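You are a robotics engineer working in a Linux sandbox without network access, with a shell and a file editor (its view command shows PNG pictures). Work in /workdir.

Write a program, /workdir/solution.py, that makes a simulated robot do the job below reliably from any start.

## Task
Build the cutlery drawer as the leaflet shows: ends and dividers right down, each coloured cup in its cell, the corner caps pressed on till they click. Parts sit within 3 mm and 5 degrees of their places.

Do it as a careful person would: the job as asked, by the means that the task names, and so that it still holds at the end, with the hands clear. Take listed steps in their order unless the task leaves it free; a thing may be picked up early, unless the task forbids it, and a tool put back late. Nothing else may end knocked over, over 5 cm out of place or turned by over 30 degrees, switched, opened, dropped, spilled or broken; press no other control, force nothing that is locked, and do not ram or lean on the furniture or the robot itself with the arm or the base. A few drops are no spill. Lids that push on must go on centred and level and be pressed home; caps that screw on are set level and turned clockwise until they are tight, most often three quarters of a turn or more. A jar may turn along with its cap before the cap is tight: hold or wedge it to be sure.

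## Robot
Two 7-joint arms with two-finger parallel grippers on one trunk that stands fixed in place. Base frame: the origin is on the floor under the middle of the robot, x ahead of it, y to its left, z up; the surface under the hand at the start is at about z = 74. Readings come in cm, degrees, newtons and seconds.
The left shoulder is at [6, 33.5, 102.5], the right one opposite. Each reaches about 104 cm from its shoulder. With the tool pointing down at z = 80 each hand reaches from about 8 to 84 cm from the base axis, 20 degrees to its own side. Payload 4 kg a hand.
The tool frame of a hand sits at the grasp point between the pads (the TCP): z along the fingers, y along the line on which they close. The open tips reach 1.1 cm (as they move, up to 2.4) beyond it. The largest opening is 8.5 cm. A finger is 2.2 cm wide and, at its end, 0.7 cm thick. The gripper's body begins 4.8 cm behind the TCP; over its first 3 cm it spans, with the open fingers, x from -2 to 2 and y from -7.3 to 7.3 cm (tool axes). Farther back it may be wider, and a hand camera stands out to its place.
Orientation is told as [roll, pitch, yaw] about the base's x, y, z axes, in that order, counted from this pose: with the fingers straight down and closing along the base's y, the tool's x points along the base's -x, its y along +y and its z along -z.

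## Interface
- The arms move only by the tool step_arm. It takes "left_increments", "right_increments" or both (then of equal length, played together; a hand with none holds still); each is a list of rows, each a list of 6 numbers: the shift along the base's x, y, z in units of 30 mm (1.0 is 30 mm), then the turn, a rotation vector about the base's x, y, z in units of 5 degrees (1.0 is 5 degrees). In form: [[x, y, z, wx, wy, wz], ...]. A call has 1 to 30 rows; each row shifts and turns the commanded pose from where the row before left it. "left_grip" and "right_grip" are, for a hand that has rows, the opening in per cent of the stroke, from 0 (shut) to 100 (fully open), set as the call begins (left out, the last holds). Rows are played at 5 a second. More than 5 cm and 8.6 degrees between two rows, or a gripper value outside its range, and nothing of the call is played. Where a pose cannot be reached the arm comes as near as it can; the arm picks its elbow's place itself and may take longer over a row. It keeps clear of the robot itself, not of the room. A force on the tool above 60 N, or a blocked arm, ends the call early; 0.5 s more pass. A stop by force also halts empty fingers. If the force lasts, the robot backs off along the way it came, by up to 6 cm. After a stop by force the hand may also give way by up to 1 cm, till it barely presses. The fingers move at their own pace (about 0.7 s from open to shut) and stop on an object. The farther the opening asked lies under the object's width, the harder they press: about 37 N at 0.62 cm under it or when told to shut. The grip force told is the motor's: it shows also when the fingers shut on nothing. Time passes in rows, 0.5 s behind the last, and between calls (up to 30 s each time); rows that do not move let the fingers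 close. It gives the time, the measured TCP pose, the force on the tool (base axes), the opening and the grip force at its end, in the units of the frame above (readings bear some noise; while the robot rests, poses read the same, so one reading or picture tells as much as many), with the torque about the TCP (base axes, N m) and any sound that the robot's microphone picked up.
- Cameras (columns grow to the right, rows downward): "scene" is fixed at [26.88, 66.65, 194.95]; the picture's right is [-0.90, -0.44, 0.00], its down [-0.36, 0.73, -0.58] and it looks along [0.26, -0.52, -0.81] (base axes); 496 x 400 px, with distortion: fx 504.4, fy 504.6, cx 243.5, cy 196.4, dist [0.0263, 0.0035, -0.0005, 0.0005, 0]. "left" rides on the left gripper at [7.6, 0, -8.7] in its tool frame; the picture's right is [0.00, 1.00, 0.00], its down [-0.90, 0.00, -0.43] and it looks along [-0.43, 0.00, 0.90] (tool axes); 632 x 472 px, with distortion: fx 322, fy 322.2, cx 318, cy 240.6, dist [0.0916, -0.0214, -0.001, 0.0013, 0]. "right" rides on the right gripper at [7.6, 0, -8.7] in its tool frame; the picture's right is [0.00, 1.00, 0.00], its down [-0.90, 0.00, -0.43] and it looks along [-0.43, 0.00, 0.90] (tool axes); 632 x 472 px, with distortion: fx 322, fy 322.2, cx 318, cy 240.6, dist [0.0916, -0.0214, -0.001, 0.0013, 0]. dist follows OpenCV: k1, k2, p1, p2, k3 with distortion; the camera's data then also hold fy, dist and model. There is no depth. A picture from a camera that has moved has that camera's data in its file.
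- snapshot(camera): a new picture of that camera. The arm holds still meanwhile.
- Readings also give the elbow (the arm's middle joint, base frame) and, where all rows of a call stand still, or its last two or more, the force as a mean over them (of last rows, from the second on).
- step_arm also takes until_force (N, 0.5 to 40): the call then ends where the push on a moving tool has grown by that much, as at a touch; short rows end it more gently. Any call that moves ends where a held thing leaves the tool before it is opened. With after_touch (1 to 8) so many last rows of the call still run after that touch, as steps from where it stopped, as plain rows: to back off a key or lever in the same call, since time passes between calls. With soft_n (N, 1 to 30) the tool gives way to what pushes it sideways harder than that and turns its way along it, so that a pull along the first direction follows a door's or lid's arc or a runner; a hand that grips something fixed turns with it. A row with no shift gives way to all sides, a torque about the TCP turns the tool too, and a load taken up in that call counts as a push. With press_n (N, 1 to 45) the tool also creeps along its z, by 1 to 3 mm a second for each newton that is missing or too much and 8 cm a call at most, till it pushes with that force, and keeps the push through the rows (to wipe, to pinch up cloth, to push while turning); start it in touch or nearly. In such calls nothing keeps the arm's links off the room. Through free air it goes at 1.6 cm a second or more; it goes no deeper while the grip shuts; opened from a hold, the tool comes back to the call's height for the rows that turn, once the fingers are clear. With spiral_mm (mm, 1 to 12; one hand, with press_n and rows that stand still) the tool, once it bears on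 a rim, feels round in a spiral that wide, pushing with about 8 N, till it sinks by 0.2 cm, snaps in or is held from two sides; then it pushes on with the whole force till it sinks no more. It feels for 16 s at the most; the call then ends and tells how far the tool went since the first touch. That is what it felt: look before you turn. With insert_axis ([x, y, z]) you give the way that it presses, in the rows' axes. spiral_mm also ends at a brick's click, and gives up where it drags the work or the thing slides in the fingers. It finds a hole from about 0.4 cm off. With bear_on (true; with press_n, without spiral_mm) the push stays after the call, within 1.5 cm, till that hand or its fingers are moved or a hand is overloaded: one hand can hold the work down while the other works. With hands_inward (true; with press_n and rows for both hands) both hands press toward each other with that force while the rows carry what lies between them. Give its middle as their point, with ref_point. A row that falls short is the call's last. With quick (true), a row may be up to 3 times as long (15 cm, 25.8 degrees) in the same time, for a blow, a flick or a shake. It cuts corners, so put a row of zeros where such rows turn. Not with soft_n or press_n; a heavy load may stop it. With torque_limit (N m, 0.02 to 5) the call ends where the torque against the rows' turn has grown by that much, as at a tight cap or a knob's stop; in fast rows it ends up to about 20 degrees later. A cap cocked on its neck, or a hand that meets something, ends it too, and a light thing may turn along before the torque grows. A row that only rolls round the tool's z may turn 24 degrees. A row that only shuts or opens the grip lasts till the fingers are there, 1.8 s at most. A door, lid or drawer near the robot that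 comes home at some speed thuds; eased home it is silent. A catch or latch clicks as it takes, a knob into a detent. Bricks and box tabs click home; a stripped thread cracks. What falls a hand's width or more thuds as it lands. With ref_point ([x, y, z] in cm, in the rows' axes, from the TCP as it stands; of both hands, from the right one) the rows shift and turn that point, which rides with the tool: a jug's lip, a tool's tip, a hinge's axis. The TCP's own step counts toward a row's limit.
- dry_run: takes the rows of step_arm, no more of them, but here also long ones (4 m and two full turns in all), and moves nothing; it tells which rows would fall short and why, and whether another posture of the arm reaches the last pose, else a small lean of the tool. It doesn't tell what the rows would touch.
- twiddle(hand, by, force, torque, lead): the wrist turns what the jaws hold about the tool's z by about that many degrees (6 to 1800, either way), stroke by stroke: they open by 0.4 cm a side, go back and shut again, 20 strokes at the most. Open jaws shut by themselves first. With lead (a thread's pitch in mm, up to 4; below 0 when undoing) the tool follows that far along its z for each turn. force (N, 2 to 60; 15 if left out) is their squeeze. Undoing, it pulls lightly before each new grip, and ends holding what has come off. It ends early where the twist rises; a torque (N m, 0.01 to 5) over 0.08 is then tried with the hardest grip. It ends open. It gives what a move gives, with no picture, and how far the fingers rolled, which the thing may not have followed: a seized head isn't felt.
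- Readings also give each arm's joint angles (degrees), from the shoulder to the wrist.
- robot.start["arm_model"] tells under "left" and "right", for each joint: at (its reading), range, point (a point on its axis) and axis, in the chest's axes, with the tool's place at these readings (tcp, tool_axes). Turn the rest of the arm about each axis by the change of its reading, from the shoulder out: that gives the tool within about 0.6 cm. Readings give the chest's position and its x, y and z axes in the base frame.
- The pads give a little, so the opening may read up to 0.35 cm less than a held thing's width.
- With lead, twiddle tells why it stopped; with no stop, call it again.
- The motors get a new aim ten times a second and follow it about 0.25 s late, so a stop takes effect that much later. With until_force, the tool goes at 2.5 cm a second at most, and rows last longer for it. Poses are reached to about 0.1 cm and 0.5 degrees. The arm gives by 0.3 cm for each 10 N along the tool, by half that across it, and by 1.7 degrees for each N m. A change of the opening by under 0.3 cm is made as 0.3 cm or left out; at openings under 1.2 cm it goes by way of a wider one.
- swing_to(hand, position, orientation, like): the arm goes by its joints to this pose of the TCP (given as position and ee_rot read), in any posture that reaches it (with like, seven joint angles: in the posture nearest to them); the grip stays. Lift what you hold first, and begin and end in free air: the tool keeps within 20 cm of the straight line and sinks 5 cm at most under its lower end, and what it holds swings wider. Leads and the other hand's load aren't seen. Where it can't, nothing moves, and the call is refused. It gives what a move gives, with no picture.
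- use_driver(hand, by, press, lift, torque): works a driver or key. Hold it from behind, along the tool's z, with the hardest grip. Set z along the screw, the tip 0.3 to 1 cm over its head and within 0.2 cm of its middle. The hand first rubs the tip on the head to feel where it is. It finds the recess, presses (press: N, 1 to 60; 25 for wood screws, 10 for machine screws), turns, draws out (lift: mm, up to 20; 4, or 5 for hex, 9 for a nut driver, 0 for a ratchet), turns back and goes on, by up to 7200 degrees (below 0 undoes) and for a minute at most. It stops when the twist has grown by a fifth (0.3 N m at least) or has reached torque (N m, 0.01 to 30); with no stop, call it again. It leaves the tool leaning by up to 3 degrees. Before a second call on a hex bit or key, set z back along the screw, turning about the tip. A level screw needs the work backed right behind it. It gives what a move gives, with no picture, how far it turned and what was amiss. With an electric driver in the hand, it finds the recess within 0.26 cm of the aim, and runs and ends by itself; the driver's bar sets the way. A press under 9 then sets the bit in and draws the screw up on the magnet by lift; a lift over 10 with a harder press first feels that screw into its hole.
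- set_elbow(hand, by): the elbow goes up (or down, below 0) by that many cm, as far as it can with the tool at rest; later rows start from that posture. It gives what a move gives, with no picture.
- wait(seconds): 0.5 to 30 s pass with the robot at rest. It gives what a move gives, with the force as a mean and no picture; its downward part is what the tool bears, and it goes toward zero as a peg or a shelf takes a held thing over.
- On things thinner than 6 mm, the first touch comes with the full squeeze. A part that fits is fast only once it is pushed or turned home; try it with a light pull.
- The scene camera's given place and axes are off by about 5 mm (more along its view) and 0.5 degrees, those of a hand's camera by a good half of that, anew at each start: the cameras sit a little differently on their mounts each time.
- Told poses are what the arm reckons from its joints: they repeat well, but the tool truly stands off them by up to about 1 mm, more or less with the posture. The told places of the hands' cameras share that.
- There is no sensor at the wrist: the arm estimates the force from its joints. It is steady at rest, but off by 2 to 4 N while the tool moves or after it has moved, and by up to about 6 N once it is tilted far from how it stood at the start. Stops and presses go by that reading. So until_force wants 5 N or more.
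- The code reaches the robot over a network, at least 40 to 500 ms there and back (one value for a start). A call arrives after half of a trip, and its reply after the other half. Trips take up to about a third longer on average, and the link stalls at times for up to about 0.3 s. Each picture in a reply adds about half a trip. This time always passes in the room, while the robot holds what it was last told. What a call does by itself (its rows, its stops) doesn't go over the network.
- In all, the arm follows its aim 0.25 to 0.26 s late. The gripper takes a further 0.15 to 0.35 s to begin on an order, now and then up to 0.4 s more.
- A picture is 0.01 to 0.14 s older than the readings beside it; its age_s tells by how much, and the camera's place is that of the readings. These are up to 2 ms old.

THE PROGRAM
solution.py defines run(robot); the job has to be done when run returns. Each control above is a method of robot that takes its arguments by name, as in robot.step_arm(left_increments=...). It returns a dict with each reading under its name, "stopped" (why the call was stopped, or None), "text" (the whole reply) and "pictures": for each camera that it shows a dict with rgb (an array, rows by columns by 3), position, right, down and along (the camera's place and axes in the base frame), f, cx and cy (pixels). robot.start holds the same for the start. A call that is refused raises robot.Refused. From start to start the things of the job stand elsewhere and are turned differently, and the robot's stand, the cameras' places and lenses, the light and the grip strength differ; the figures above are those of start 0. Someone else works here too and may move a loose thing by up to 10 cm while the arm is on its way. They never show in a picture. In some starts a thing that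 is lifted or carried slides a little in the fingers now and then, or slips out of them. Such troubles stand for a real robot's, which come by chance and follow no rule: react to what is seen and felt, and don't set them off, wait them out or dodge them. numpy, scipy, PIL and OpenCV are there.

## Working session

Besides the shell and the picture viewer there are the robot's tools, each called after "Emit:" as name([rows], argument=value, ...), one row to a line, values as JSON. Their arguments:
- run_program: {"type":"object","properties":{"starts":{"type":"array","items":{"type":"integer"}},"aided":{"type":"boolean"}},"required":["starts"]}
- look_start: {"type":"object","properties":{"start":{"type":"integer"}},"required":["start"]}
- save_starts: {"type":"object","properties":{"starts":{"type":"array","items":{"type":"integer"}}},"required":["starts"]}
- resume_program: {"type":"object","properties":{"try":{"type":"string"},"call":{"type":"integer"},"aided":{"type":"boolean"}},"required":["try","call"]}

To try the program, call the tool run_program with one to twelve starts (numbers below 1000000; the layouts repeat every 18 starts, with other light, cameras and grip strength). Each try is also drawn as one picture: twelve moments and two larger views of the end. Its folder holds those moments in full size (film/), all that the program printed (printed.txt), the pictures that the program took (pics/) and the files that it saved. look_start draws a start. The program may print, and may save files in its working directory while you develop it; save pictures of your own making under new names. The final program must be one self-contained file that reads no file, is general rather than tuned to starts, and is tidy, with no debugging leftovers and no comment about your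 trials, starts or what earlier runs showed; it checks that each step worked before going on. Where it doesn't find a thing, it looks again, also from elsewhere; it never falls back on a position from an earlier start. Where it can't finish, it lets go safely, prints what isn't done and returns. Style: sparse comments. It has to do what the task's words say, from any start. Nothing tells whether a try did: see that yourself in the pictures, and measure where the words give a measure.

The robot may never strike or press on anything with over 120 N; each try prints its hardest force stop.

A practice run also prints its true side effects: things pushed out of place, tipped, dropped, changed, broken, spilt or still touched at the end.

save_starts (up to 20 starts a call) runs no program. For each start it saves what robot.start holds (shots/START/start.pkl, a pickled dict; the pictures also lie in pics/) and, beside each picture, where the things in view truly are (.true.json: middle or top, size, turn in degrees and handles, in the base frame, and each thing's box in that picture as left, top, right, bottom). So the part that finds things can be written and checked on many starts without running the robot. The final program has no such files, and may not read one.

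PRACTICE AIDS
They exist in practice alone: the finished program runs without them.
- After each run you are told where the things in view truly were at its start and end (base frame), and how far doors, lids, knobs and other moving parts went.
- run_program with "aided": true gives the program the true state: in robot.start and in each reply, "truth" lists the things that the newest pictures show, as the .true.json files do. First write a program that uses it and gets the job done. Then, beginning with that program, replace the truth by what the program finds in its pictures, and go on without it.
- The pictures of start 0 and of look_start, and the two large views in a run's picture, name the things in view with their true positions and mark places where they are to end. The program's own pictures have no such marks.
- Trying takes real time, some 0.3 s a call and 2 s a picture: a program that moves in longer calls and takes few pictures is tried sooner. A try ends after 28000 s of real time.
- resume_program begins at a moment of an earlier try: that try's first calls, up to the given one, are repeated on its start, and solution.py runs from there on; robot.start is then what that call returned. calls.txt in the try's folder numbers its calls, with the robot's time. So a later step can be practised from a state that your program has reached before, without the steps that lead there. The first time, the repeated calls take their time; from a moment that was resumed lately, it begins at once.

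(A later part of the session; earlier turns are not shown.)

```bash
cd /workdir/dev && head -c 29000 src/g_job.py
```

```text
# ---------------------------------------------------------------- the job

AREA = ((18, 102), (-74, 66))
# target, heading, elevation and distance of the left hand's views; the right hand's are their mirror images
SURVEY = (((64, 12, 78), 15, 58, 44), ((54, 36, 76), 75, 66, 42), ((62, 30, 76), 180, 88, 43),
          ((42, 6, 75), -90, 80, 36), ((60, 12, 78), -90, 60, 44), ((50, 42, 75), -90, 82, 44))
PARTS = [("front", "front")] + [(paint + " cup", paint) for paint in CUPS] + [("long divider", "long")] * 2 \
    + [("cross divider", "cross")] * 2 + [("back", "back")] + [("corner cap", "cap")] * 4
SEARCH = ((0, 62), (90, 58), (-90, 58), (180, 82), (45, 42), (-45, 42))
# sideways tries when a part catches on its way in
NUDGES = [(0, 0), (0, 0), (0.2, 0), (-0.2, 0), (0, 0.2), (0, -0.2), (0.38, 0), (-0.38, 0), (0, 0.38), (0, -0.38)]
VANTAGES = np.array([viewing((0, 0, 0), *way) for way in
                     np.random.default_rng(0).uniform((0, 22, 25, -45, -20), (360, 66, 50, 45, 20), (4000, 5))])
SEATED, TRIES = 0.2, 12
AT_SEAT = {False: (0.3, 0.3, 0.3, 2.0, 2.0, 2.0), True: (0.3, 0.3, 0.3, 2.0, 2.0, 0.1)}


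class Step:
    def __init__(self, name, paint, seat):
        self.name, self.paint, self.seat, self.part = name, paint, seat, None
        self.clicked, self.done = False, False


def steps_of(cups):
    return ([Step("the back", "back", shift(END_AT, 0, FLOOR) @ HALF_TURN), Step("the front", "front", shift(-END_AT, 0, FLOOR))]
            + [Step("a cross divider", "cross", shift(x, 0, FLOOR) @ turn(z=90)) for x in CROSS_AT[::-1]]
            + [Step("a long divider", "long", shift(0, y, FLOOR)) for y in (LONG_AT, -LONG_AT)]
            + [Step(f"the {paint} cup", paint, shift(15.1, y, FLOOR)) for paint, y in zip(cups, (6.4, 0, -6.4))]
            + [Step("a corner cap", "cap", shift(x, y, RIM)) for x in (PIN_X, -PIN_X) for y in (PIN_Y, -PIN_Y)])


def feet(thing):
    """The corners of the foot that goes into the seat."""
    if thing.kind == "cap":
        return np.zeros((1, 3))
    if thing.kind == "front":
        return np.array([(0, -9.65, 0), (0, 9.65, 0)])
    return thing.shape.corners[::2]


def press_spots(thing):
    """Where a fingertip may push a part down."""
    top = np.array(EDGES[thing.kind][0].point, float)
    if thing.kind == "cup":
        return [top + rot(Z * 90 * k) @ X * 2.67 for k in range(4)]
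    return [top + np.cross(EDGES[thing.kind][0].closing, Z) * along for along in ((8.7, -8.7) if thing.kind == "long" else (1.5, -1.5))]


def offset_from(thing, T):
    """How far the foot is above that pose, at most and at least, and how far beside it."""
    miss = apply(thing.T, feet(thing)) - apply(T, feet(thing))
    return miss[:, 2].max(), miss[:, 2].min(), np.linalg.norm(miss[:, :2], axis=1).max()


class Builder:
    def __init__(self, robot):
        self.things = []
        self.arms = [Arm(robot, hand, self.things) for hand in HANDS]
        self.arms[0].mate, self.arms[1].mate = self.arms[::-1]
        self.shell, self.steps, self.missing = None, [], []
        self.table = np.zeros((230, 230), np.uint8)

    def scene(self):
        return [t for t in self.things if not t.lost]

    def sweep(self, nudge=(0, 0, 0), swing=0):
        """Pictures of the whole table."""
        views = []
        for arm in self.arms:
            side = SIDE[arm.hand]
            arm.mate.park()
            for target, heading, elevation, distance in SURVEY:
                with contextlib.suppress(Trouble):
                    T = viewing(np.add(target, nudge) * (1, side, 1), (heading + swing) * side, elevation, distance)
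                    arm.travel(within_reach(arm.hand, T), OPEN)
                    views.append(arm.look())
        self.arms[1].park()
        return views

    def survey(self):
        self.shell = Thing("shell", "shell", None)
        leaflet = Thing("leaflet", "leaflet")
        parts = [Thing(name, "cup" if paint in CUPS else paint, None, paint=paint) for name, paint in PARTS]
        views, cups = [], None
        for nudge, swing in (((0, 0, 0), 0), ((-7, 6, 0), 25), ((4, -6, 0), -20)):
            views += self.sweep(nudge, swing)
            for view in views:
                if not view.camera.error.any():
                    find_pads(view)
                    fit([view], [], reaches=(3, 2), calibrate=True)
            learn_table(views)
            if not self.things and find(views, self.shell, [shift(z=TABLE)], [], AREA):
                fit(views, [self.shell], reaches=(4, 3, 2), calibrate=True)
                find_leaflet(views, leaflet, self.shell)
                self.things += [self.shell, leaflet]
            for part in parts:
                rest = shift(z=TABLE + 0.5 * (part.kind in ("long", "cross")))
                if self.things and part not in self.things and find(views, part, [rest], self.things, AREA):
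                    self.things.append(part)
            cups = self.things and read_plan(views, leaflet, self.things)
            if cups and all(part in self.things for part in parts):
                break
        if not cups:
            raise Trouble("the shell or the leaflet is not to be found")
        for kind, name in (("long", "long stand"), ("cross", "short stand")):
            dividers = [t for t in self.things if t.kind == kind]
            if dividers:
                self.things.append(Thing(name, name, None))
                find_stand(views, self.things[-1], dividers, self.things[:-1])
        fit(views, [t for t in self.things if t.kind in DABS], self.things, (3, 2, 2), calibrate=True)
        for t in self.things: dbg("found", t.name, t.T[:3, 3], yaw_of(t.T), evidence(views, t, self.things)[1])  # dbg
        dbg("cams", cups, [a.camera.error for a in self.arms])  # dbg
        corners = np.vstack([apply(t.T, t.shape.corners) for t in self.things if t is not leaflet])
        cv2.fillConvexPoly(self.table, cv2.convexHull(np.int32(np.c_[cells(corners)[::-1]])), 1)
        self.things += [part for part in parts if part not in self.things]
        self.steps = steps_of(cups)

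    def watch(self, arm, thing, depth=0.0, skip=0):
        """Takes the arm's camera to where it best pins down a thing, also once the other hand has lowered it."""
        mate, scene = arm.mate, self.scene()
        poses = pose(apply(thing.T, thing.shape.middle) - Z * depth / 2) @ VANTAGES
        taken = np.r_[balls(mate.hand, mate.T, mate.elbow), balls(mate.hand, raised(mate.T, -depth))]
        clear = (T for T in poses[strain(arm.hand, poses) < 3] if ball_gap(balls(arm.hand, T), taken) > 4.5)
        poses = [T for T in itertools.islice(clear, 110) if arm.room([T], OPEN) > 2.5]
        costs = np.array([strain(arm.hand, T) for T in poses])

        def doubts(what):
            own = insight(mate.imagine(mate.T), what, scene) if mate.load else 0
            return np.array([doubt(own + insight(arm.imagine(T), what, scene), what) for T in poses])

        for sunk in {0, depth}:
            with mate.supposed_at(raised(mate.T, -sunk)), mate.slack() if mate.load else thing.loosened(AT_SEAT[thing.kind == "cap"]):
                costs = costs + 4 * np.log(doubts(thing) + (doubts(self.shell) if sunk < depth else 0) + 0.01)
        if DEBUG: self.ranked = [(costs[i], poses[i]) for i in np.argsort(costs)]; return  # dbg
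        return any(arm.visit(poses[i]) for i in np.argsort(costs)[skip:skip + 12])

    def known(self, thing):
        return [t for t in self.scene() if t is not thing and t not in thing.riders]

    def search(self, thing):
        """Looks for a lost thing round where it last was, and then all over the table."""
        last, views, free = thing.T, [], [arm for arm in self.arms if not arm.load]
        thing.strayed = True

        def look_through(area, high):
            rests = [shift(z=TABLE)] if thing is self.shell else tumbles(thing, high)
            mark = find(views, thing, rests, self.known(thing), area, 12, thing is not self.shell) if len(views) > 1 else 0
            dbg("   search", len(STATES) - 1, len(views), thing.name, mark, *([apply(thing.T, thing.shape.middle), yaw_of(thing.T), tilt_of(thing.T)] if mark else []))  # dbg
            if mark and thing.kind == "back" and last is not None:
                thing.T = min((thing.T, flips(thing)[1]), key=lambda T: norm(gap(last, T)[3:]) + tilt_of(T))
            thing.T = thing.T if mark else last
            return mark

        for arm in self.arms:
            if arm.load:
                with contextlib.suppress(Trouble):
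                    arm.travel(within_reach(arm.hand, pose((48, 38 * SIDE[arm.hand], arm.T[2, 3] + 3), arm.T[:3, :3])))
        if last is not None:
            centre = np.r_[apply(last, thing.shape.middle)[:2], TABLE + 2]
            for arm in sorted(free, key=lambda a: norm(SHOULDER[a.hand] - centre)):
                arm.mate.park()
                views += [arm.look() for way in SEARCH if arm.visit(within_reach(arm.hand, viewing(centre, *way, 37)))]
                follow_knocks(views, self.known(thing), apply(shift(z=TABLE - last[2, 3]) @ last, thing.shape.skin[::9]))
                if look_through(centre[:2, None] + (-24, 24), len(views) > len(SEARCH)) > 0.75:
                    return
        if thing.lost and len(free) > 1:
            views += self.sweep(np.random.default_rng(len(thing.mishaps)).uniform(-5, 5, 3) * (1, 1, 0))
            look_through(AREA, True)
        if thing.lost:
            thing.mishaps.append(np.eye(4))

    def confirm(self, views, thing, steady=True):
        before = thing.T
        if sum(len(outline(view, thing, self.scene())[0]) for view in views) < 12:
            return
        mark = track(views, thing, self.scene(), steady=steady)
        dbg("   seen", len(STATES) - 1, thing.name, thing.T[:3, 3], yaw_of(thing.T), mark)  # dbg
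        if mark < ENOUGH.get(thing.kind, 0.5) - 0.1:
            thing.T, thing.lost = before, True
            raise Trouble(f"the {thing.name} is not where it was")

    def close_on(self, arm, thing, grasp):
        arm.grip(max(0, grasp.width - (0.45 if thing.kind == "cup" else 0.8)))
        dbg("   gripped", arm.width, grasp.width)  # dbg
        if not -0.45 < arm.width - grasp.width < 0.3:
            raise Trouble(f"the grip on the {thing.name} failed")

    def pick(self, move, thing):
        arm, grasp = move.arm, move.grasp
        thing.T = move.start
        width = opening(thing.T @ grasp.T, grasp, self.known(thing))
        thing.mishaps.append(thing.T @ grasp.T)
        arm.mate.park()
        arm.travel(backed_off(thing.T @ grasp.T, 11), OPEN)
        self.confirm([arm.look()], thing)
        if thing.strayed and thing.kind in MOUTHS and turned_over([arm.last_view], thing, self.known(thing)):
            raise Trouble(f"the {thing.name} lies the other way round")
        try:
            arm.play([arm.T] * 2 + between(arm.T, backed_off(thing.T @ grasp.T, max(grasp.depth, 1) + 1.2), 1.5), width, until_force=8)
            self.confirm([arm.look()], thing)
            tool = thing.T @ grasp.T
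            above = backed_off(tool, grasp.depth + 0.8)
            arm.play(between(arm.T, above, 0.5) + between(above, tool, 0.45) + [tool], until_force=7)
            dbg("   round", gap(arm.T, tool))  # dbg
            if norm(gap(arm.T, tool)[:3]) > 0.35:
                raise Trouble(f"the fingers do not get round the {thing.name}")
            self.close_on(arm, thing, grasp)
        except Trouble:
            arm.grip(width)
            arm.line(backed_off(arm.T, grasp.depth + 2), 1.0)
            thing.lost = True
            raise
        thing.mishaps.pop()
        arm.take(thing, grasp)
        arm.line(backed_off(arm.T, 2.5), 0.8)

    def measure(self, arm, watched, play=0.0):
        """Finds the load in the fingers, and the shell if it has that much play, as the holding arm reckons."""
        thing, views = arm.load, [arm.look()] + ([arm.mate.look()] if watched else [])
        views[-1].sway, views[0].sway = (0.1, 0.1), (0.005, 0.005)
        shell, scene, before = self.shell, self.scene(), thing.T
        if thing.kind == "cap":
            thing.T, frame, spans = arm.T @ inv(arm.grasp.T), pose(thing.T[:3, 3]), (0, 0, 1.0, 0, 0, 0)
        else:
            frame, spans = arm.T @ shift(z=1), (1.0, 0, 1.4, 0, 8, 0)
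        with arm.slack(), shell.loosened((play, play, 0.1, 0.12, 0.12, 4 * play)):
            shell.T = standing(*shell.T[:2, 3], yaw_of(shell.T))
            if play > 0.5:
                self.confirm(views, shell, False)
            elif play:
                best_fit(views, [shell], scene)
            mark = track(views, thing, scene, frame, spans)
            best_fit(views, [thing] + [shell] * bool(play), scene)
        if mark < 0.5 and thing.kind != "cap":
            thing.T = before
            feel_around(views, thing, scene, frame, steps_within(thing, (0.6, 0, 0, 60, 0, 0)))
            grope(views, thing, scene)
            mark = evidence(views, thing, scene)[1] * (clearance(apply(frame, [Z * 0]), [thing]) < 1)
            dbg("   groped", mark)  # dbg
        dbg("   in hand", mark, gap(before, thing.T), views[-1].error, shell.T[:3, 3])  # dbg
        if mark < 0.35:
            thing.T = before
            if thing.kind != "cap":
                raise Trouble(f"the {thing.name} is not to be seen in the fingers")
        arm.hold = inv(thing.T) @ arm.T

    def set_in(self, arm, place):
        """Lowers the load to a pose in the shell's axes, stage by stage under both cameras."""
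        thing, nudges, goal = arm.load, iter(NUDGES[1:]), place
        entry = (PIN_TOP if thing.kind == "cap" else RIM) - goal[2, 3]
        stages = {"cap": (-0.9,), "cup": (entry - 2, 0), "long": (entry - 0.9, 3.1, 1.6, -0.35)}.get(thing.kind, (entry - 0.9, 2.5, -0.35))
        stopped, guided, tolerance, was, balks = False, False, 0.11, np.inf, 0

        def aim(height):
            T = raised(self.shell.T @ goal, height)
            if guided:
                T[:2, 3] = thing.T[:2, 3] + np.clip(T[:2, 3] - thing.T[:2, 3], -0.1, 0.1)
            return T @ arm.hold

        arm.travel(aim(entry + 2.2))
        watched = self.watch(arm.mate, thing, entry + 1.6, 3 * len(thing.mishaps) - 3)
        for _ in range(26):
            # between its walls a part cannot be beside its place, whatever the little that shows of the shell says
            guided = thing.kind != "cap" and offset_from(thing, self.shell.T @ goal)[0] < entry - 0.5
            self.measure(arm, watched, 0.1 if guided else 1.0)
            high, low, aside = offset_from(thing, self.shell.T @ goal)
            dbg("   at", high, low, aside, gap(thing.T, self.shell.T @ goal))  # dbg
            balked = high > was - 0.3
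            balks += balked
            if guided and high < (0.35 if thing.kind == "cup" else 0.14) + 0.1 * (stopped or balked) and aside < 1.0:
                return
            if not fits_in(self.shell.T @ place @ arm.hold, ((arm.width, 0),), self.known(thing), -0.1):
                raise Trouble(f"the {thing.name} has slid too far in the fingers")
            if balks > 5:
                break
            outside = low > entry - 0.25 or thing.kind == "cap"
            if low < entry + 0.3 and (outside or aside > 0.6 + 0.4 * guided):
                arm.line(raised(arm.T, entry + 0.8 - low), 0.8)
                goal, guided = shift(*next(nudges, NUDGES[0])) @ place, False
                height = entry + 0.8
            elif outside and high < entry + 1.3 and aside < tolerance and high - low < 2 * tolerance:
                height = stages[0]
            elif outside:
                height, tolerance = entry + 0.8, tolerance + 0.025
            elif balked or stopped and not guided or high - low > (0.9 if thing.kind == "long" else 0.5):
                height = high + 0.9
            else:
                height = next(h for h in stages if h < low - 0.6 or h == stages[-1])
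            if posture(arm.hand, aim(height))[0] > STRETCH + 0.7:
                raise Trouble(f"the place of the {thing.name} is out of reach")
            if height > high - 0.2 or height > entry:
                stopped, was = arm.line(aim(height), 0.8, 2), np.inf
                continue
            was = high
            brink = aim(min(low, max(height + 0.9, 0.9 if thing.kind == "cap" else 0.4)))
            stopped = arm.play(between(arm.T, brink, 0.45) + between(brink, aim(height), 0.15) + [aim(height)],
                               until_force=12 if guided else 8)
            if thing.kind == "cap": dbg("   cap at", offset_from(thing, self.shell.T @ goal))  # dbg
            if thing.kind == "cap" and ("snap" in arm.heard or offset_from(thing, self.shell.T @ goal)[0] < 0.3):
                return
        raise Trouble(f"the {thing.name} does not go in")

    def let_go(self, arm):
        arm.load = None
        arm.grip(arm.grasp.width + LET_GO)
        clear = raised(arm.T, arm.grasp.depth + 1)
        arm.play(between(arm.T, clear, 0.8) + between(clear, within_reach(arm.hand, raised(arm.T, 9)), 2))

    def put_down(self, arm, T):
        thing = arm.load
        arm.travel(raised(T, 2.5 + arm.fumbles) @ arm.hold)
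        if thing.kind not in ROUND:
            with contextlib.suppress(Trouble):
                self.measure(arm, self.watch(arm.mate, thing))
        if thing.lost:
            raise Trouble(f"the {thing.name} slipped out")
        if not arm.line(raised(T, 1.0) @ arm.hold, 0.45, until_force=8):
            arm.line(raised(T, -0.3) @ arm.hold, 0.15, until_force=6)
        dbg("   down", gap(T, thing.T))  # dbg
        if not arm.grasp.seats:
            arm.line(raised(arm.T, 0.25), 0.15)
        self.let_go(arm)
        thing.T, thing.lost = T, bool(not arm.grasp.seats or tilt_of(T) > 1)

    def set_aside(self, arm):
        """Frees a hand of its load: at a clear place, or else right where it is."""
        thing = arm.load
        move = Planner(self.arms, thing).put_away(self.table)
        if move.cost < np.inf and arm.fumbles < 5:
            self.put_down(arm, move.goal)
        else:
            arm.line(within_reach(arm.hand, raised(arm.T, TABLE - arm.T[2, 3])), 0.3, until_force=7)
            self.let_go(arm)
        thing.lost = True

    def hand_over(self, giver, T, grasp):
        """Passes the load to the other hand."""
        thing, taker = giver.load, giver.mate
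        taker.park()
        giver.travel(T @ giver.hold)
        taker.travel(thing.T @ grasp.T @ shift(z=-10), OPEN)
        width = grasp.width + SLACKS[0]
        try:
            self.measure(giver, True)
            tool = thing.T @ grasp.T
            if norm(gap(T, thing.T)[3:]) > 20:
                raise Trouble(f"the {thing.name} has turned in the fingers")
            taker.play([taker.T] * 3 + between(taker.T, tool @ shift(z=-grasp.depth - 2), 1.2), width, until_force=8)
            taker.line(tool, 0.5, until_force=7)
            dbg("   round", gap(taker.T, tool))  # dbg
            if norm(gap(taker.T, tool)[:3]) > 0.5:
                raise Trouble(f"the fingers do not get round the {thing.name}")
            self.close_on(taker, thing, grasp)
        except Trouble:
            taker.grip(width)
            taker.line(T @ grasp.T @ shift(z=-10), 1.2)
            raise
        giver.load = None
        taker.take(thing, grasp)
        giver.grip(giver.grasp.width + 1.5)
        giver.line(giver.T @ shift(z=-10), 1.2)
        giver.park()

    def inspect(self, views, thing, seat):
        """Finds a part at its seat; tells how far above and beside it it is."""
        shell, scene = self.shell, self.scene()
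        for view in views:
            view.sway = (0.07, 0.07)
        with shell.loosened((1, 1, 0.1, 0.12, 0.12, 4)), thing.loosened(AT_SEAT[thing.kind == "cap"]):
            self.confirm(views, shell, False)
            thing.T = shell.T @ seat
            mark = track(views, thing, scene, thing.T, (0.4, 0.4, 2.2 if thing.kind == "cup" else 1.2, 0, 0, 0))
            best_fit(views, [shell, thing], scene)
        high, _, aside = offset_from(thing, shell.T @ seat)
        dbg("   inspect", thing.name, mark, high, aside, gap(shell.T @ seat, thing.T))  # dbg
        return (high, aside) if mark > 0.35 else (np.inf, np.inf)

    def bear_on(self, arm, touch, forces):
        """Pushes down at a pose, harder each time, till there is a click or the tips slide; gives the push."""
        arm.play([arm.T] * 3 + between(arm.T, raised(touch, 0.9), 1.0) + [raised(touch, 0.9)], 0)
        idle = arm.force
        arm.line(raised(touch, -0.8), 0.15, until_force=8)
        dbg("   touched", gap(touch, arm.T)[:3], arm.force)  # dbg
        for force in forces:
            slid = gap(touch, arm.T)
            if "snap" in arm.heard or norm(slid[:2]) > 0.4 or slid[2] < -2.5 or arm.play([arm.T] * 8, press_n=force, insert_axis=[0, 0, -1]):
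                break
            dbg("   pressed", force, gap(touch, arm.T)[:3], arm.force)  # dbg
        push = idle - arm.force
        arm.line(raised(arm.T, 1.8), 0.6)
        return push

    def fingertips(self, thing, points):
        """The arm, and its pose about a point, with which the shut fingertips best reach these points of a thing."""
        options = []
        for arm, twist, lean, heading in itertools.product(self.arms, range(0, 360, 90), (0, 12, 18, 24, 32), range(-45, 46, 15)):
            R = rot(Z * heading) @ rot(Y * -lean) @ rot(Z * twist) @ DOWN
            hold = pose(R=R) @ shift(*-np.r_[np.clip(-R[2, :2] / 0.15, -1, 1) * (0.95, 0.6), tip_reach(0)])
            cost = max(effort(arm, pose(point) @ hold, thing.mishaps) for point in points)
            options.append((cost - 4 * R[2, 1] ** 2 + lean / 10 + 0.3 * arm.parked(), arm, hold))
        for cost, arm, hold in sorted(options, key=lambda o: o[0]):
            if cost < np.inf and all(fits_in(pose(point) @ hold, ((0, 0), (0, 3)), self.known(thing), 0.2) for point in points):
                return arm, hold
        raise Trouble(f"the fingertips cannot get at the {thing.name}")

    def rake(self, thing):
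        """Draws a part that the fingers cannot get round away from what it lies against."""
        points = apply(thing.T, thing.shape.skin)
        crowd = cv2.GaussianBlur(terrain(self.known(thing)) - TABLE, (0, 0), 2) + cv2.GaussianBlur(3.0 - 3 * self.table, (0, 0), 6)
        way = min((rot(Z * heading) @ X * 3.5 for heading in range(0, 360, 15)),
                  key=lambda way: crowd[cells(points + way / 2)].sum() + crowd[cells(points + way)].sum())
        plumb = apply(thing.T, thing.shape.middle) + np.arange(0, 10, 0.1)[:, None] * Z
        inside = apply(inv(thing.T), plumb)
        spot = plumb[((inside > thing.shape.lo) & (inside < thing.shape.hi)).all(1)][-1]
        thing.mishaps.append(pose(spot))
        arm, hold = self.fingertips(thing, [spot, spot + way])
        arm.travel(pose(spot + Z * 5) @ hold, 0)
        arm.line(pose(spot - Z * 2) @ hold, 0.2, until_force=6)
        dbg("   rake", spot, way, gap(pose(spot) @ hold, arm.T), arm.force)  # dbg
        arm.line(pose(way) @ arm.T, 0.25, press_n=7, insert_axis=[0, 0, -1])
        dbg("   raked", gap(pose(spot) @ hold, arm.T), arm.force)  # dbg
        arm.line(raised(arm.T, 7), 0.8)

    def press(self, thing, spot, forces):
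        """Pushes down on a spot of a part with the shut fingertips; tells whether it clicked."""
        arm, hold = self.fingertips(thing, [apply(thing.T, spot)])
        thing.mishaps.append(pose(apply(thing.T, spot)) @ hold)
        arm.travel(pose(apply(thing.T, spot) + Z * 7) @ hold, 4.5)
        self.confirm([arm.look()], self.shell)
        touch, arm.heard = pose(apply(thing.T, spot)) @ hold, ""
        if thing.kind == "cap" and hold[2, 2] > -0.99:
            # a tip's edge tilts the cap unless the arm's slanting push is aimed through the pin
            push = self.bear_on(arm, shift(*-0.4 * unit(hold[:2, 2])) @ touch, (15,))
            slant = push[:2] / max(-push[2], 10)
            touch = shift(*-unit(slant) * min(norm(slant), 0.55)) @ touch
            dbg("   slant", slant)  # dbg
        if "snap" not in arm.heard:
            self.bear_on(arm, touch, forces)
        arm.line(within_reach(arm.hand, raised(touch, 8)))
        arm.grip(OPEN)
        return "snap" in arm.heard

    def next_move(self, step):
        """The part to use for a step, and what to do with it first."""
        for thing in self.things:
            if thing.lost and len(thing.mishaps) < 12 and (thing.T is not None and thing not in self.missing or thing is self.shell):
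                self.search(thing)
                self.missing += [thing] * thing.lost
        if self.shell.lost:
            raise Trouble("the shell is not to be found")
        loose = [t for t in self.things if t.paint == step.paint and t.seat is None]
        strays = [t for t in loose if t.strayed and not t.lost and len(t.mishaps) < 5]
        loose, seat = [arm.load for arm in self.arms if arm.load] or strays or loose, self.shell.T @ step.seat
        if all(t.lost for t in loose):
            self.search(loose[0])
        planners, goals = [Planner(self.arms, t) for t in loose if not t.lost], release_poses(loose[0], seat)
        if not planners:
            raise Trouble(f"the {loose[0].name} is not to be found")
        move, planner = min(((p.plan(goals, self.table), p) for p in planners),
                            key=lambda m: m[0].cost + norm(gap(m[1].thing.T, seat)[:2]) / 15 * (step.paint == "cap"))
        if move.cost == np.inf and planner.holder:
            move = planner.put_away(self.table)
        dbg(" plan", step.name, move.cost, move.arm.hand, move.end, move.grasp.width, move.goal is not None and move.goal[:3, 3])  # dbg
        if move.cost == np.inf:
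            if planner.thing.strayed and not planner.holder:
                with contextlib.suppress(Trouble):
                    self.rake(planner.thing)
            planner.thing.lost = not planner.holder
            raise Trouble(f"there is no way to bring the {planner.thing.name} to its place")
        return planner.thing, move

    def bring(self, step):
        """Gets a part to the step's seat, with fresh grips on the way if one grip cannot do."""
        for _ in range(7):
            thing, move = self.next_move(step)
            arm, place = move.arm, inv(self.shell.T) @ move.goal
            if not arm.load:
                self.pick(move, thing)
            thing.mishaps.append(move.goal @ arm.hold)
            arm.heard = ""
            if move.end == "seat":
                self.set_in(arm, place)
                self.let_go(arm)
            elif move.end == "table":
                self.put_down(arm, move.goal)
            else:
                self.hand_over(arm, move.goal, move.onward)
            thing.mishaps.pop()
            if move.end == "seat":
                step.part, step.clicked = thing, "snap" in arm.heard
                step.seat = thing.seat = min(alike(thing, step.seat), key=lambda T: norm(gap(T, place)[3:]))
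                self.shell.riders.append(thing)
                return
        raise Trouble(f"the {thing.name} does not get to its place")

    def settle(self, step):
        """Makes sure that the step's part is right down, and a cap clicked on."""
        thing = step.part
        for attempt in range(4):
            near = [arm for arm in self.arms if not arm.parked()]
            if attempt or not near:
                near = [arm for arm in self.arms if self.watch(arm, thing, skip=2 * attempt)]
            high, aside = self.inspect([arm.look() for arm in near], thing, step.seat)
            if high < np.inf:
                thing.seat = inv(self.shell.T) @ thing.T
            if high < (0.45 if thing.kind == "cap" else SEATED) and aside < 0.3 and (thing.kind != "cap" or step.clicked):
                thing.seat = thing.seat if thing.kind == "cup" else step.seat
                thing.T, step.done = self.shell.T @ thing.seat, True
                return
            if thing.kind == "cap" and high < 0.45 and aside < 0.4:
                thing.seat = raised(step.seat, 0.1)
                step.clicked = self.press(thing, Z * 1.3, (24, 31, 38, 45))
            elif attempt and thing.kind != "cap" and high < 2.5 and aside < 0.5:
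                self.press(thing, max(press_spots(thing), key=lambda spot: apply(thing.T, spot)[2]), (8 + 6 * attempt,))
            elif attempt:
                break
        if thing.kind == "cap" and high < 0.45 and aside < 0.3:
            raise Trouble(f"the {thing.name} has not clicked")
        self.shell.riders.remove(thing)
        step.part, thing.seat, thing.lost = None, None, True
        raise Trouble(f"the {thing.name} is not in its place")

    def carry_out(self, step):
        for _ in range(TRIES):
            checkpoint(self, step)  # dbg
            try:
                if self.shell.lost:
                    self.search(self.shell)
                for arm in self.arms:
     
```

```bash
cd /workdir/dev && tail -c +29001 src/g_job.py; cat sc.py
```

```text
               if arm.load and (arm.fumbles > 2 or arm.load.paint != step.paint):
                        self.set_aside(arm)
                if not step.part:
                    self.bring(step)
                self.settle(step)
                return True
            except FAULTS as trouble:
                print(f"Trying again with {step.name}: {trouble}.")
                dbg("!!", trouble if isinstance(trouble, Trouble) else __import__("traceback").format_exc())  # dbg
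                for arm in self.arms:
                    arm.fumbles += 1
        return False

    def build(self):
        for step in self.steps:
            if not step.done and not self.carry_out(step) and step.paint in ("back", "front", "cross", "long"):
                break

    def withdraw(self):
        """Puts down what is still held and takes both hands away."""
        for arm in self.arms * 6:
            with contextlib.suppress(*FAULTS):
                if arm.load:
                    arm.fumbles += 1
                    self.set_aside(arm)
        for arm in self.arms:
            with contextlib.suppress(Trouble):
                arm.park()

    def review(self):
        """A last look at the whole drawer; tells whether a part has to be seen to again."""
        views = []
        for arm in self.arms:
            side = SIDE[arm.hand]
            poses = [viewing(self.shell.T[:3, 3] + (0, aside * side, 6), heading * side, elevation, 46)
                     for aside, heading, elevation in itertools.product((15, 20), (-10, 15, 35), (45, 55))]
            if any(map(arm.visit, sorted(poses, key=lambda T: strain(arm.hand, T)))):
                views.append(arm.look())
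        self.confirm(views, self.shell, False)
        for step in self.steps: dbg("   review", step.name, step.done and np.round(evidence(views, step.part, self.scene()), 2))  # dbg
        amiss = [step for step in self.steps if step.done and evidence(views, step.part, self.scene())[0] < -12]
        for step in amiss:
            step.done = False
        return bool(amiss)


def run(robot):
    builder = Builder(robot)
    try:
        builder.survey()
        builder.build()
        builder.withdraw()
        if builder.review():
            builder.build()
            builder.withdraw()
    except FAULTS as trouble:
        print(f"Not done: {trouble}.")
        dbg("!!", __import__("traceback").format_exc())  # dbg
        builder.withdraw()
    for step in builder.steps:
        if not step.done:
            print(f"Not done: {step.name} is not in its place.")
# brief of runs: python3 sc.py 031
import sys,glob,re
for d in sorted(glob.glob('../runs/'+sys.argv[1]+'*')):
    L=open(d+'/log.txt').read().split('\n'); print('#####',d[8:],'layout',int(d.split('start')[1])%18,'snaps',sum('snap' in l for l in L),[l for l in L if l.startswith('==')][-1])
    step='';n=0;cf=0;seen={};shown=0
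    for k,l in enumerate(L):
        if l.startswith('=='):
            if (n>8 or cf>20) and shown<40: print('   ',step,'measures',n,'cannot',cf); shown+=1
            step=l[:26];n=0;cf=0
        n+=l.startswith('   at'); cf+='cannot follow' in l
        if re.search(r'!!|search|miss| short \[|blocked|limit|unwound|Traceback|Error|shove',l) or l.startswith(' plan') and ' seat ' not in l:
            key=re.sub(r'[-\d.\s]','',l); seen[key]=seen.get(key,0)+1
            if seen[key]<=3 and shown<40: print('  ',k,re.sub(r'\s+',' ',l.strip())[:130]); shown+=1
    r=[float(re.search(r'\[ *(\S+)',l).group(1)) for l in L if 'review' in l and '[' in l]
    print('   review min',min(r or [0]),len(r))
```

View /workdir/runs/045_start77/film.png

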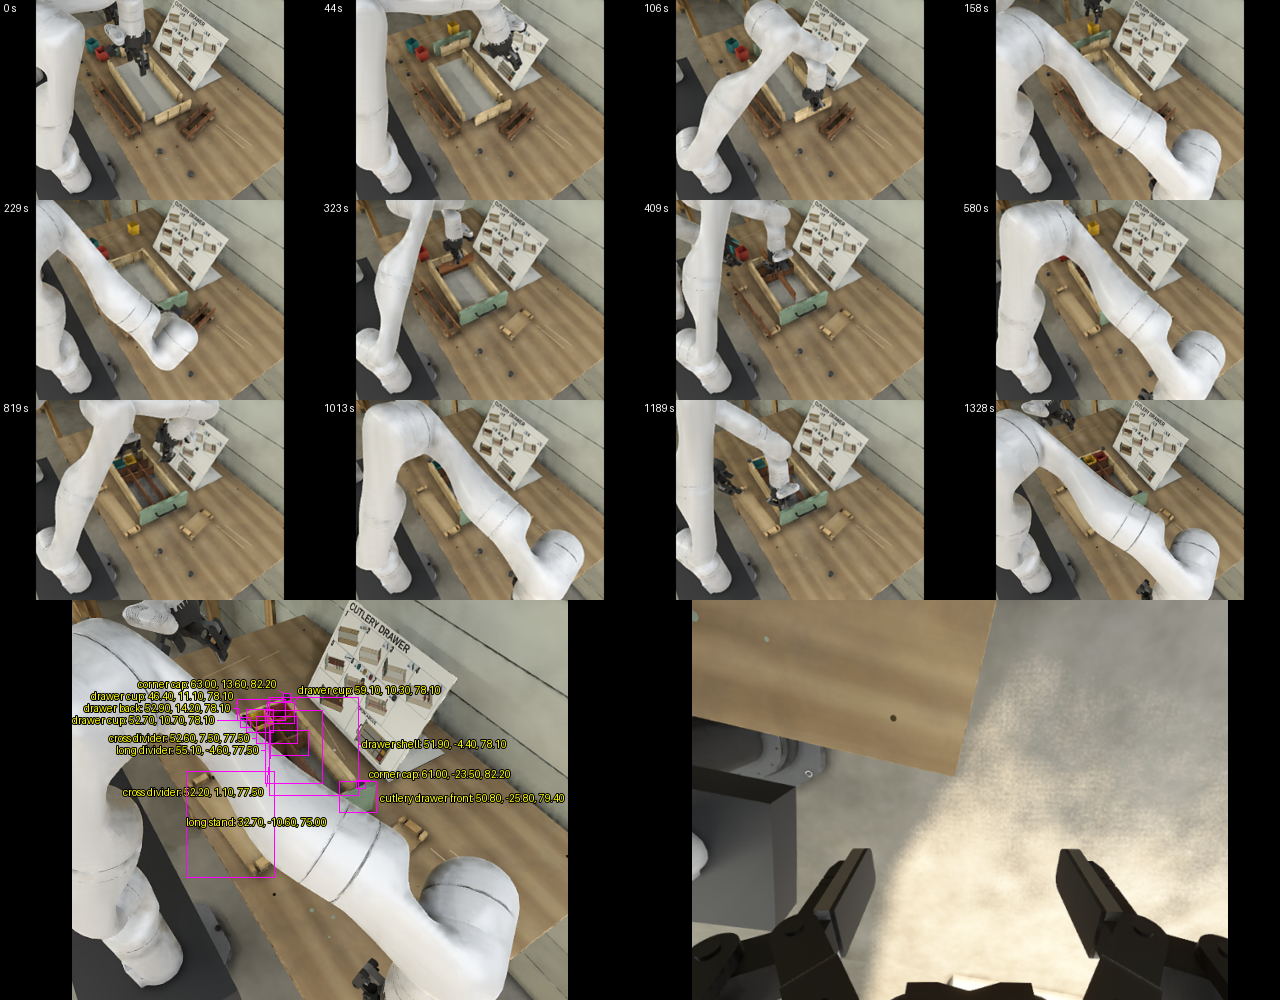

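```bash
cd /workdir/dev && python3 sc.py 045; sed -n 304,322p src/e_arms.py; ls ../runs/045_start77/pics | tail -4
```

```text
##### 045_start77 layout 5 snaps 4 == 13 a corner cap clock 1204.6 cpu 323
   127 unwound left [-58.8 21. -3.7 89.2 1.3 69.7 10.1]
   170 !! the yellow cup is not where it was
   172 search 120 5 yellow cup 0.71 [65.74 36.07 77.3 ] 0.48 0.01
   173 search 125 10 yellow cup 0.71 [65.59 36.14 77.31] 90.48 0.02
   324 short ["left hand out of reach, approached as far as the arm can: row 1 (row 1: the arm would meet the robot's body; short by 3.0 
   325 travel miss left [-4.36 2.09 3.64 -0. -0. -0.1 ] 79.7 (array(39.1), np.float64(58.55689628187283), np.float64(69.26082117636918))
   340 short ["left hand out of reach, approached as far as the arm can: row 1 (row 1: the arm would meet the robot's body; short by 3.0 
   341 travel miss left [-4.31 2.06 3.63 0. 0. 0. ] 79.8 (array(39.15), np.float64(58.579241276103645), np.float64(69.25575025114703))
   review min 0.0 13
##### 045_start78 layout 6 snaps 4 == 13 a corner cap clock 1153.0 cpu 326
   39 plan the front 5.71 left table 1.6 [48. 20. 74.]
   196 !! the long divider does not go in
    == 4 a long divider clock  measures 26 cannot 0
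   review min 19.22 13
##### 045_start79 layout 7 snaps 4 == 13 a corner cap clock 1056.3 cpu 279
   165 !! the yellow cup is not where it was
   167 search 118 5 yellow cup 0.85 [83.64 33.23 77.3 ] 80.18 0.0
   review min 17.4 13
##### 045_start80 layout 8 snaps 4 == 13 a corner cap clock 1121.0 cpu 265
   273 !! the corner cap is not where it was
   275 search 178 6 corner cap 0.85 [38.2 16.62 74.58] -11.31 0.0
   review min 13.93 13
##### 045_start81 layout 9 snaps 4 == 13 a corner cap clock 1106.7 cpu 358
   39 plan the front 6.78 left table 1.6 [56. 28. 74.]
   42 !! the front is not where it was
   44 search 32 5 front 0.88 [55.96 26.6 78.56] -87.48 0.03
   45 plan the front 6.66 left table 1.6 [56. 28. 74.]
    == 11 a corner cap clock 9 measures 2 cannot 42
   review min 17.72 13
##### 045_start82 layout 10 snaps 4 == 17 a corner cap clock 1242.4 cpu 328
   123 travel miss right [ 0.15 -0.17 0.03 -1.4 4.29 8.02] 355.3 (array(60.94), np.float64(79.15624941884617), np.float64(222.43306942955
   152 short ['right hand out of reach, approached as far as the arm can: row 1 (row 1: joint 6, 7 at its end (1 is at the shoulder); sho
   154 travel miss right [ 0.26 1.18 3.92 -0.06 0.61 0.34] 355.1 (array(62.76), np.float64(85.50176301514709), np.float64(213.93441719479
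   169 short ['right hand out of reach, approached as far as the arm can: row 1 (row 1: joint 6, 7 at its end (1 is at the shoulder); sho
   171 travel miss right [ 0.2 1.19 3.95 -0.32 0.37 0.52] 355.0 (array(63.32), np.float64(87.84581568492766), np.float64(213.264334168557
   186 short ['right hand out of reach, approached as far as the arm can: row 1 (row 1: joint 6, 7 at its end (1 is at the shoulder); sho
   319 !! the right hand has no free way
    == 5 a long divider clock  measures 0 cannot 168
   340 !! the right hand has no free way
   357 !! the right hand has no free way
   419 search 88 3 long divider 0.94 [50.18 -5.69 77.28] -93.11 0.47
    == 9 a long divider clock  measures 6 cannot 42
   526 unwound right [-58.7 21. -3.6 89.2 1.2 69.7 9.9]
   630 left 1128.5 stopped in row 8 (left hand): the arm was blocked (hand on something outside); the commanded pose is now the measured 
    == 14 a corner cap clock 1 measures 2 cannot 42
   680 unwound left [-59.9 21.5 -5.3 88.8 2. 70.1 9.2]
   review min 0.0 13
            elif not path and self.load:
                break
            elif not path and self.parked():
                self.unwind()
            elif not path:
                self.park()
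        raise Trouble(f"the {self.hand} hand has no free way")

    def parked(self):
        return norm(self.T[:3, 3] - PARKING * (1, SIDE[self.hand], 1)) < 2

    def park(self):
        """Takes an empty hand out of the way."""
        for _ in range(3):
            if not self.parked() and not self.load:
                goal = tool_pose(PARKING * (1, SIDE[self.hand], 1), 45 * SIDE[self.hand] + np.clip(self.roll, 70, 290))
                back = between(self.T, self.T @ shift(z=-6), 3)
                path = self.route(goal, self.width) or self.apart(back) > min(1, self.apart([self.T]) - 0.3) and back
                if path:
667_right.json
667_right.png
676_left.json
676_left.png
```

```bash
cd /workdir/runs/045_start82 && sed -n 105,200p log.txt | cut -c1-260 | uniq -c; echo ...; sed -n 305,425p log.txt | grep -v "cannot follow" | cut -c1-220
```

```text
      1    seen 71 shell [67.6  -2.   74.04] 85.11 0.95
      1    in hand 0.93 [ 0.08  0.03  0.04 -0.29 -0.82  0.03] [-0.08  0.16 -0.04  0.05 -0.    0.14] [67.6  -2.   74.04]
      1    at 9.29 8.97 0.19 [-0.14  0.07 -9.13  0.58  1.1  -0.09]
      1    seen 73 shell [67.57 -1.99 74.04] 85.1 0.96
      1    in hand 0.96 [ 0.02  0.01  0.03 -0.08 -0.16 -0.  ] [-0.11  0.18 -0.04  0.01  0.01  0.13] [67.57 -1.99 74.03]
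      1    at 7.57 7.44 0.09 [-0.01 -0.08 -7.5  -0.22 -0.24 -0.12]
      1    in hand 0.97 [-0.02 -0.01 -0.    0.09  0.08 -0.08] [-0.11  0.13 -0.04  0.05 -0.01  0.15] [67.56 -2.03 74.03]
      1    at 5.75 5.75 0.06 [-0.03  0.02 -5.75  0.02  0.24 -0.07]
      1    in hand 0.96 [-0.01  0.01 -0.01 -0.08  0.14 -0.01] [-0.13  0.15 -0.04  0.05  0.01  0.17] [67.54 -1.99 74.02]
      1    at 3.21 3.1 0.07 [-0.02  0.06 -3.15  0.17 -0.03 -0.04]
      1    in hand 0.93 [ 0.   -0.06 -0.    0.06  0.01  0.09] [-0.08  0.15 -0.04  0.05  0.02  0.05] [67.57 -2.08 74.01]
      1    at 1.57 1.53 0.08 [-0.02  0.05 -1.55 -0.07 -0.05 -0.14]
      1    in hand 0.98 [ 0.01 -0.    0.    0.15 -0.16  0.  ] [-0.09  0.16 -0.04  0.08 -0.    0.07] [67.55 -2.02 74.02]
      1    at 0.05 -0.09 0.08 [-0.01  0.    0.02 -0.2   0.16 -0.22]
      1    seen 83 shell [67.6  -2.1  74.03] 84.98 0.97
      1    inspect long divider 0.98 0.01 0.18 [ 0.17 -0.01 -0.   -0.17 -1.93 -0.03]
      1 == 5 a long divider clock 447.6 cpu 133
      1  plan a long divider 0.57 right seat 0.6 [70.8  -2.38 74.85]
      1     elbow off right 470.4 [ 46.3  -27.01 113.2 ] [ 27.95 -14.86 133.18] [  10.3   76.   -97.1   71.3  -98.3 -117.3  175.3] [50.04 -5.24 90.21]
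      1     travel miss right [ 0.15 -0.17  0.03 -1.4   4.29  8.02] 355.3 (array(60.94), np.float64(79.15624941884617), np.float64(222.4330694295597))
      1     cannot follow right 0 0 0
      1     cannot follow right 0 0 1
      1     cannot follow right 4 0 0
      1     cannot follow right 0 10 0
      1     cannot follow right 4 8 1
      1     cannot follow right 9 0 0
      1     cannot follow right 5 10 0
      1     cannot follow right 9 0 1
      1     cannot follow right 15 0 0
      1     cannot follow right 11 12 1
      1     cannot follow right 5 22 0
      1     cannot follow right 5 22 1
      1     cannot follow right 21 8 0
      1     cannot follow right 17 20 1
      1     cannot follow right 0 0 0
      1     cannot follow right 0 0 1
      1     cannot follow right 4 0 0
      1     cannot follow right 0 10 0
      1     cannot follow right 4 8 1
      1     cannot follow right 9 0 0
      1     cannot follow right 5 10 0
      1     cannot follow right 9 0 1
      1     cannot follow right 15 0 0
      1     cannot follow right 11 12 1
      1     cannot follow right 5 22 0
      1     cannot follow right 5 22 1
      1     cannot follow right 21 8 0
      1     cannot follow right 17 20 1
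      1     short ['right hand out of reach, approached as far as the arm can: row 1 (row 1: joint 6, 7 at its end (1 is at the shoulder); short by 1.1 cm and 0.0 degrees)'] [10.8, 75.1, -97.2, 70.3, -98.9, -117.8, 175.5]
      1     elbow off right 478.4 [ 45.71 -26.4  114.88] [ 27.2  -15.   133.79] [  11.2   73.7  -96.4   70.  -100.  -117.5  175.1] [49.71 -4.71 92.04]
      1     travel miss right [ 0.26  1.18  3.92 -0.06  0.61  0.34] 355.1 (array(62.76), np.float64(85.50176301514709), np.float64(213.93441719479077))
      1     cannot follow right 0 0 0
      1     cannot follow right 0 0 1
      1     cannot follow right 4 0 0
      1     cannot follow right 0 10 0
      1     cannot follow right 4 8 1
      1     cannot follow right 9 0 0
      1     cannot follow right 5 10 0
      1     cannot follow right 9 0 1
      1     cannot follow right 15 0 0
      1     cannot follow right 11 12 1
      1     cannot follow right 5 22 0
      1     cannot follow right 5 22 1
      1     cannot follow right 21 8 0
      1     cannot follow right 17 20 1
      1     short ['right hand out of reach, approached as far as the arm can: row 1 (row 1: joint 6, 7 at its end (1 is at the shoulder); short by 2.1 cm and 0.0 degrees)'] [11.7, 72.8, -96.5, 68.9, -100.6, -118.1, 175.4]
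      1     elbow off right 483.4 [ 44.98 -25.99 116.6 ] [ 26.57 -15.2  134.33] [  11.9   71.2  -95.4   68.6 -102.1 -117.4  175. ] [49.39 -4.2  93.84]
      1     travel miss right [ 0.2   1.19  3.95 -0.32  0.37  0.52] 355.0 (array(63.32), np.float64(87.84581568492766), np.float64(213.26433416855778))
      1     cannot follow right 0 0 0
      1     cannot follow right 0 0 1
      1     cannot follow right 4 0 0
      1     cannot follow right 0 10 0
      1     cannot follow right 4 8 1
      1     cannot follow right 9 0 0
      1     cannot follow right 5 10 0
      1     cannot follow right 9 0 1
      1     cannot follow right 15 0 0
      1     cannot follow right 11 12 1
      1     cannot follow right 5 22 0
      1     cannot follow right 5 22 1
      1     cannot follow right 21 8 0
      1     cannot follow right 17 20 1
      1     short ['right hand out of reach, approached as far as the arm can: row 1 (row 1: joint 6, 7 at its end (1 is at the shoulder); short by 2.1 cm and 0.0 degrees)'] [12.5, 70.4, -95.5, 67.5, -102.6, -118.0, 175.4]
      1     elbow off right 488.5 [ 44.29 -25.58 118.19] [ 25.98 -15.37 134.8 ] [  12.7   68.9  -94.5   67.  -103.9 -117.5  175.3] [49.04 -3.67 95.63]
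      1     travel miss right [ 0.2   1.14  3.97 -0.34  0.28  0.35] 355.3 (array(63.97), np.float64(90.30836232580151), np.float64(212.7583314876415))
      1     cannot follow right 0 0 0
      1     cannot follow right 0 0 1
      1     cannot follow right 4 0 0
      1     cannot follow right 0 10 0
      1     cannot follow right 4 8 1
      1     cannot follow right 9 0 0
      1     cannot follow right 5 10 0
      1     cannot follow right 9 0 1
      1     cannot follow right 15 0 0
      1     cannot follow right 11 12 1
      1     cannot follow right 5 22 0
...
    short ['right hand out of reach, approached as far as the arm can: row 1 (row 1: joint 6, 7 at its end (1 is at the shoulder); short by 2.6 cm and 0.0 degrees)'] [17.1, 57.0, -88.9, 59.9, -112.6, -117.9, 175.4]
    elbow off right 524.5 [ 39.6  -23.89 126.2 ] [ 22.25 -16.63 137.46] [  17.    56.5  -89.1   60.1 -112.8 -117.8  175. ] [ 46.42  -1.34 105.04]
    travel miss right [-0.14  1.28  4.94 -0.29  0.4   0.04] 355.0 (array(67.24), np.float64(103.15085194379756), np.float64(208.45767676587357))
!! the right hand has no free way
== 6 a long divider clock 524.5 cpu 138
 plan a long divider 1.3 right seat 0.6 [70.8  -2.38 74.85]
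   seen 84 long divider [50.2  -5.49 74.48] -93.5 0.96
   seen 85 long divider [50.21 -5.46 74.48] -93.53 0.97
   round [-0.03 -0.   -0.04  0.2  -0.08 -0.13]
   gripped 0.6 0.6
!! the right hand has no free way
== 7 a long divider clock 544.1 cpu 140
 plan a long divider 3.05 right seat 0.6 [70.8  -2.38 74.85]
!! the right hand has no free way
== 8 a long divider clock 544.1 cpu 141
 plan a long divider 6.05 right seat 0.6 [70.8  -2.38 74.85]
!! the right hand has no free way
== 9 a long divider clock 544.1 cpu 143
    right 558.8 stopped in row 10 (right hand): force  [ 0.7 -0.9  0.5] 0.6
   search 88 3 long divider 0.94 [50.18 -5.69 77.28] -93.11 0.47
 plan a long divider 2.26 left seat 0.6 [70.83 -2.42 74.84]
   seen 89 long divider [50.16 -5.68 74.53] -92.9 0.84
   seen 90 long divider [50.13 -5.25 74.53] -93.01 0.97
   round [-0.03 -0.1   0.04  0.12 -0.2   0.02]
   gripped 0.6 0.6
```

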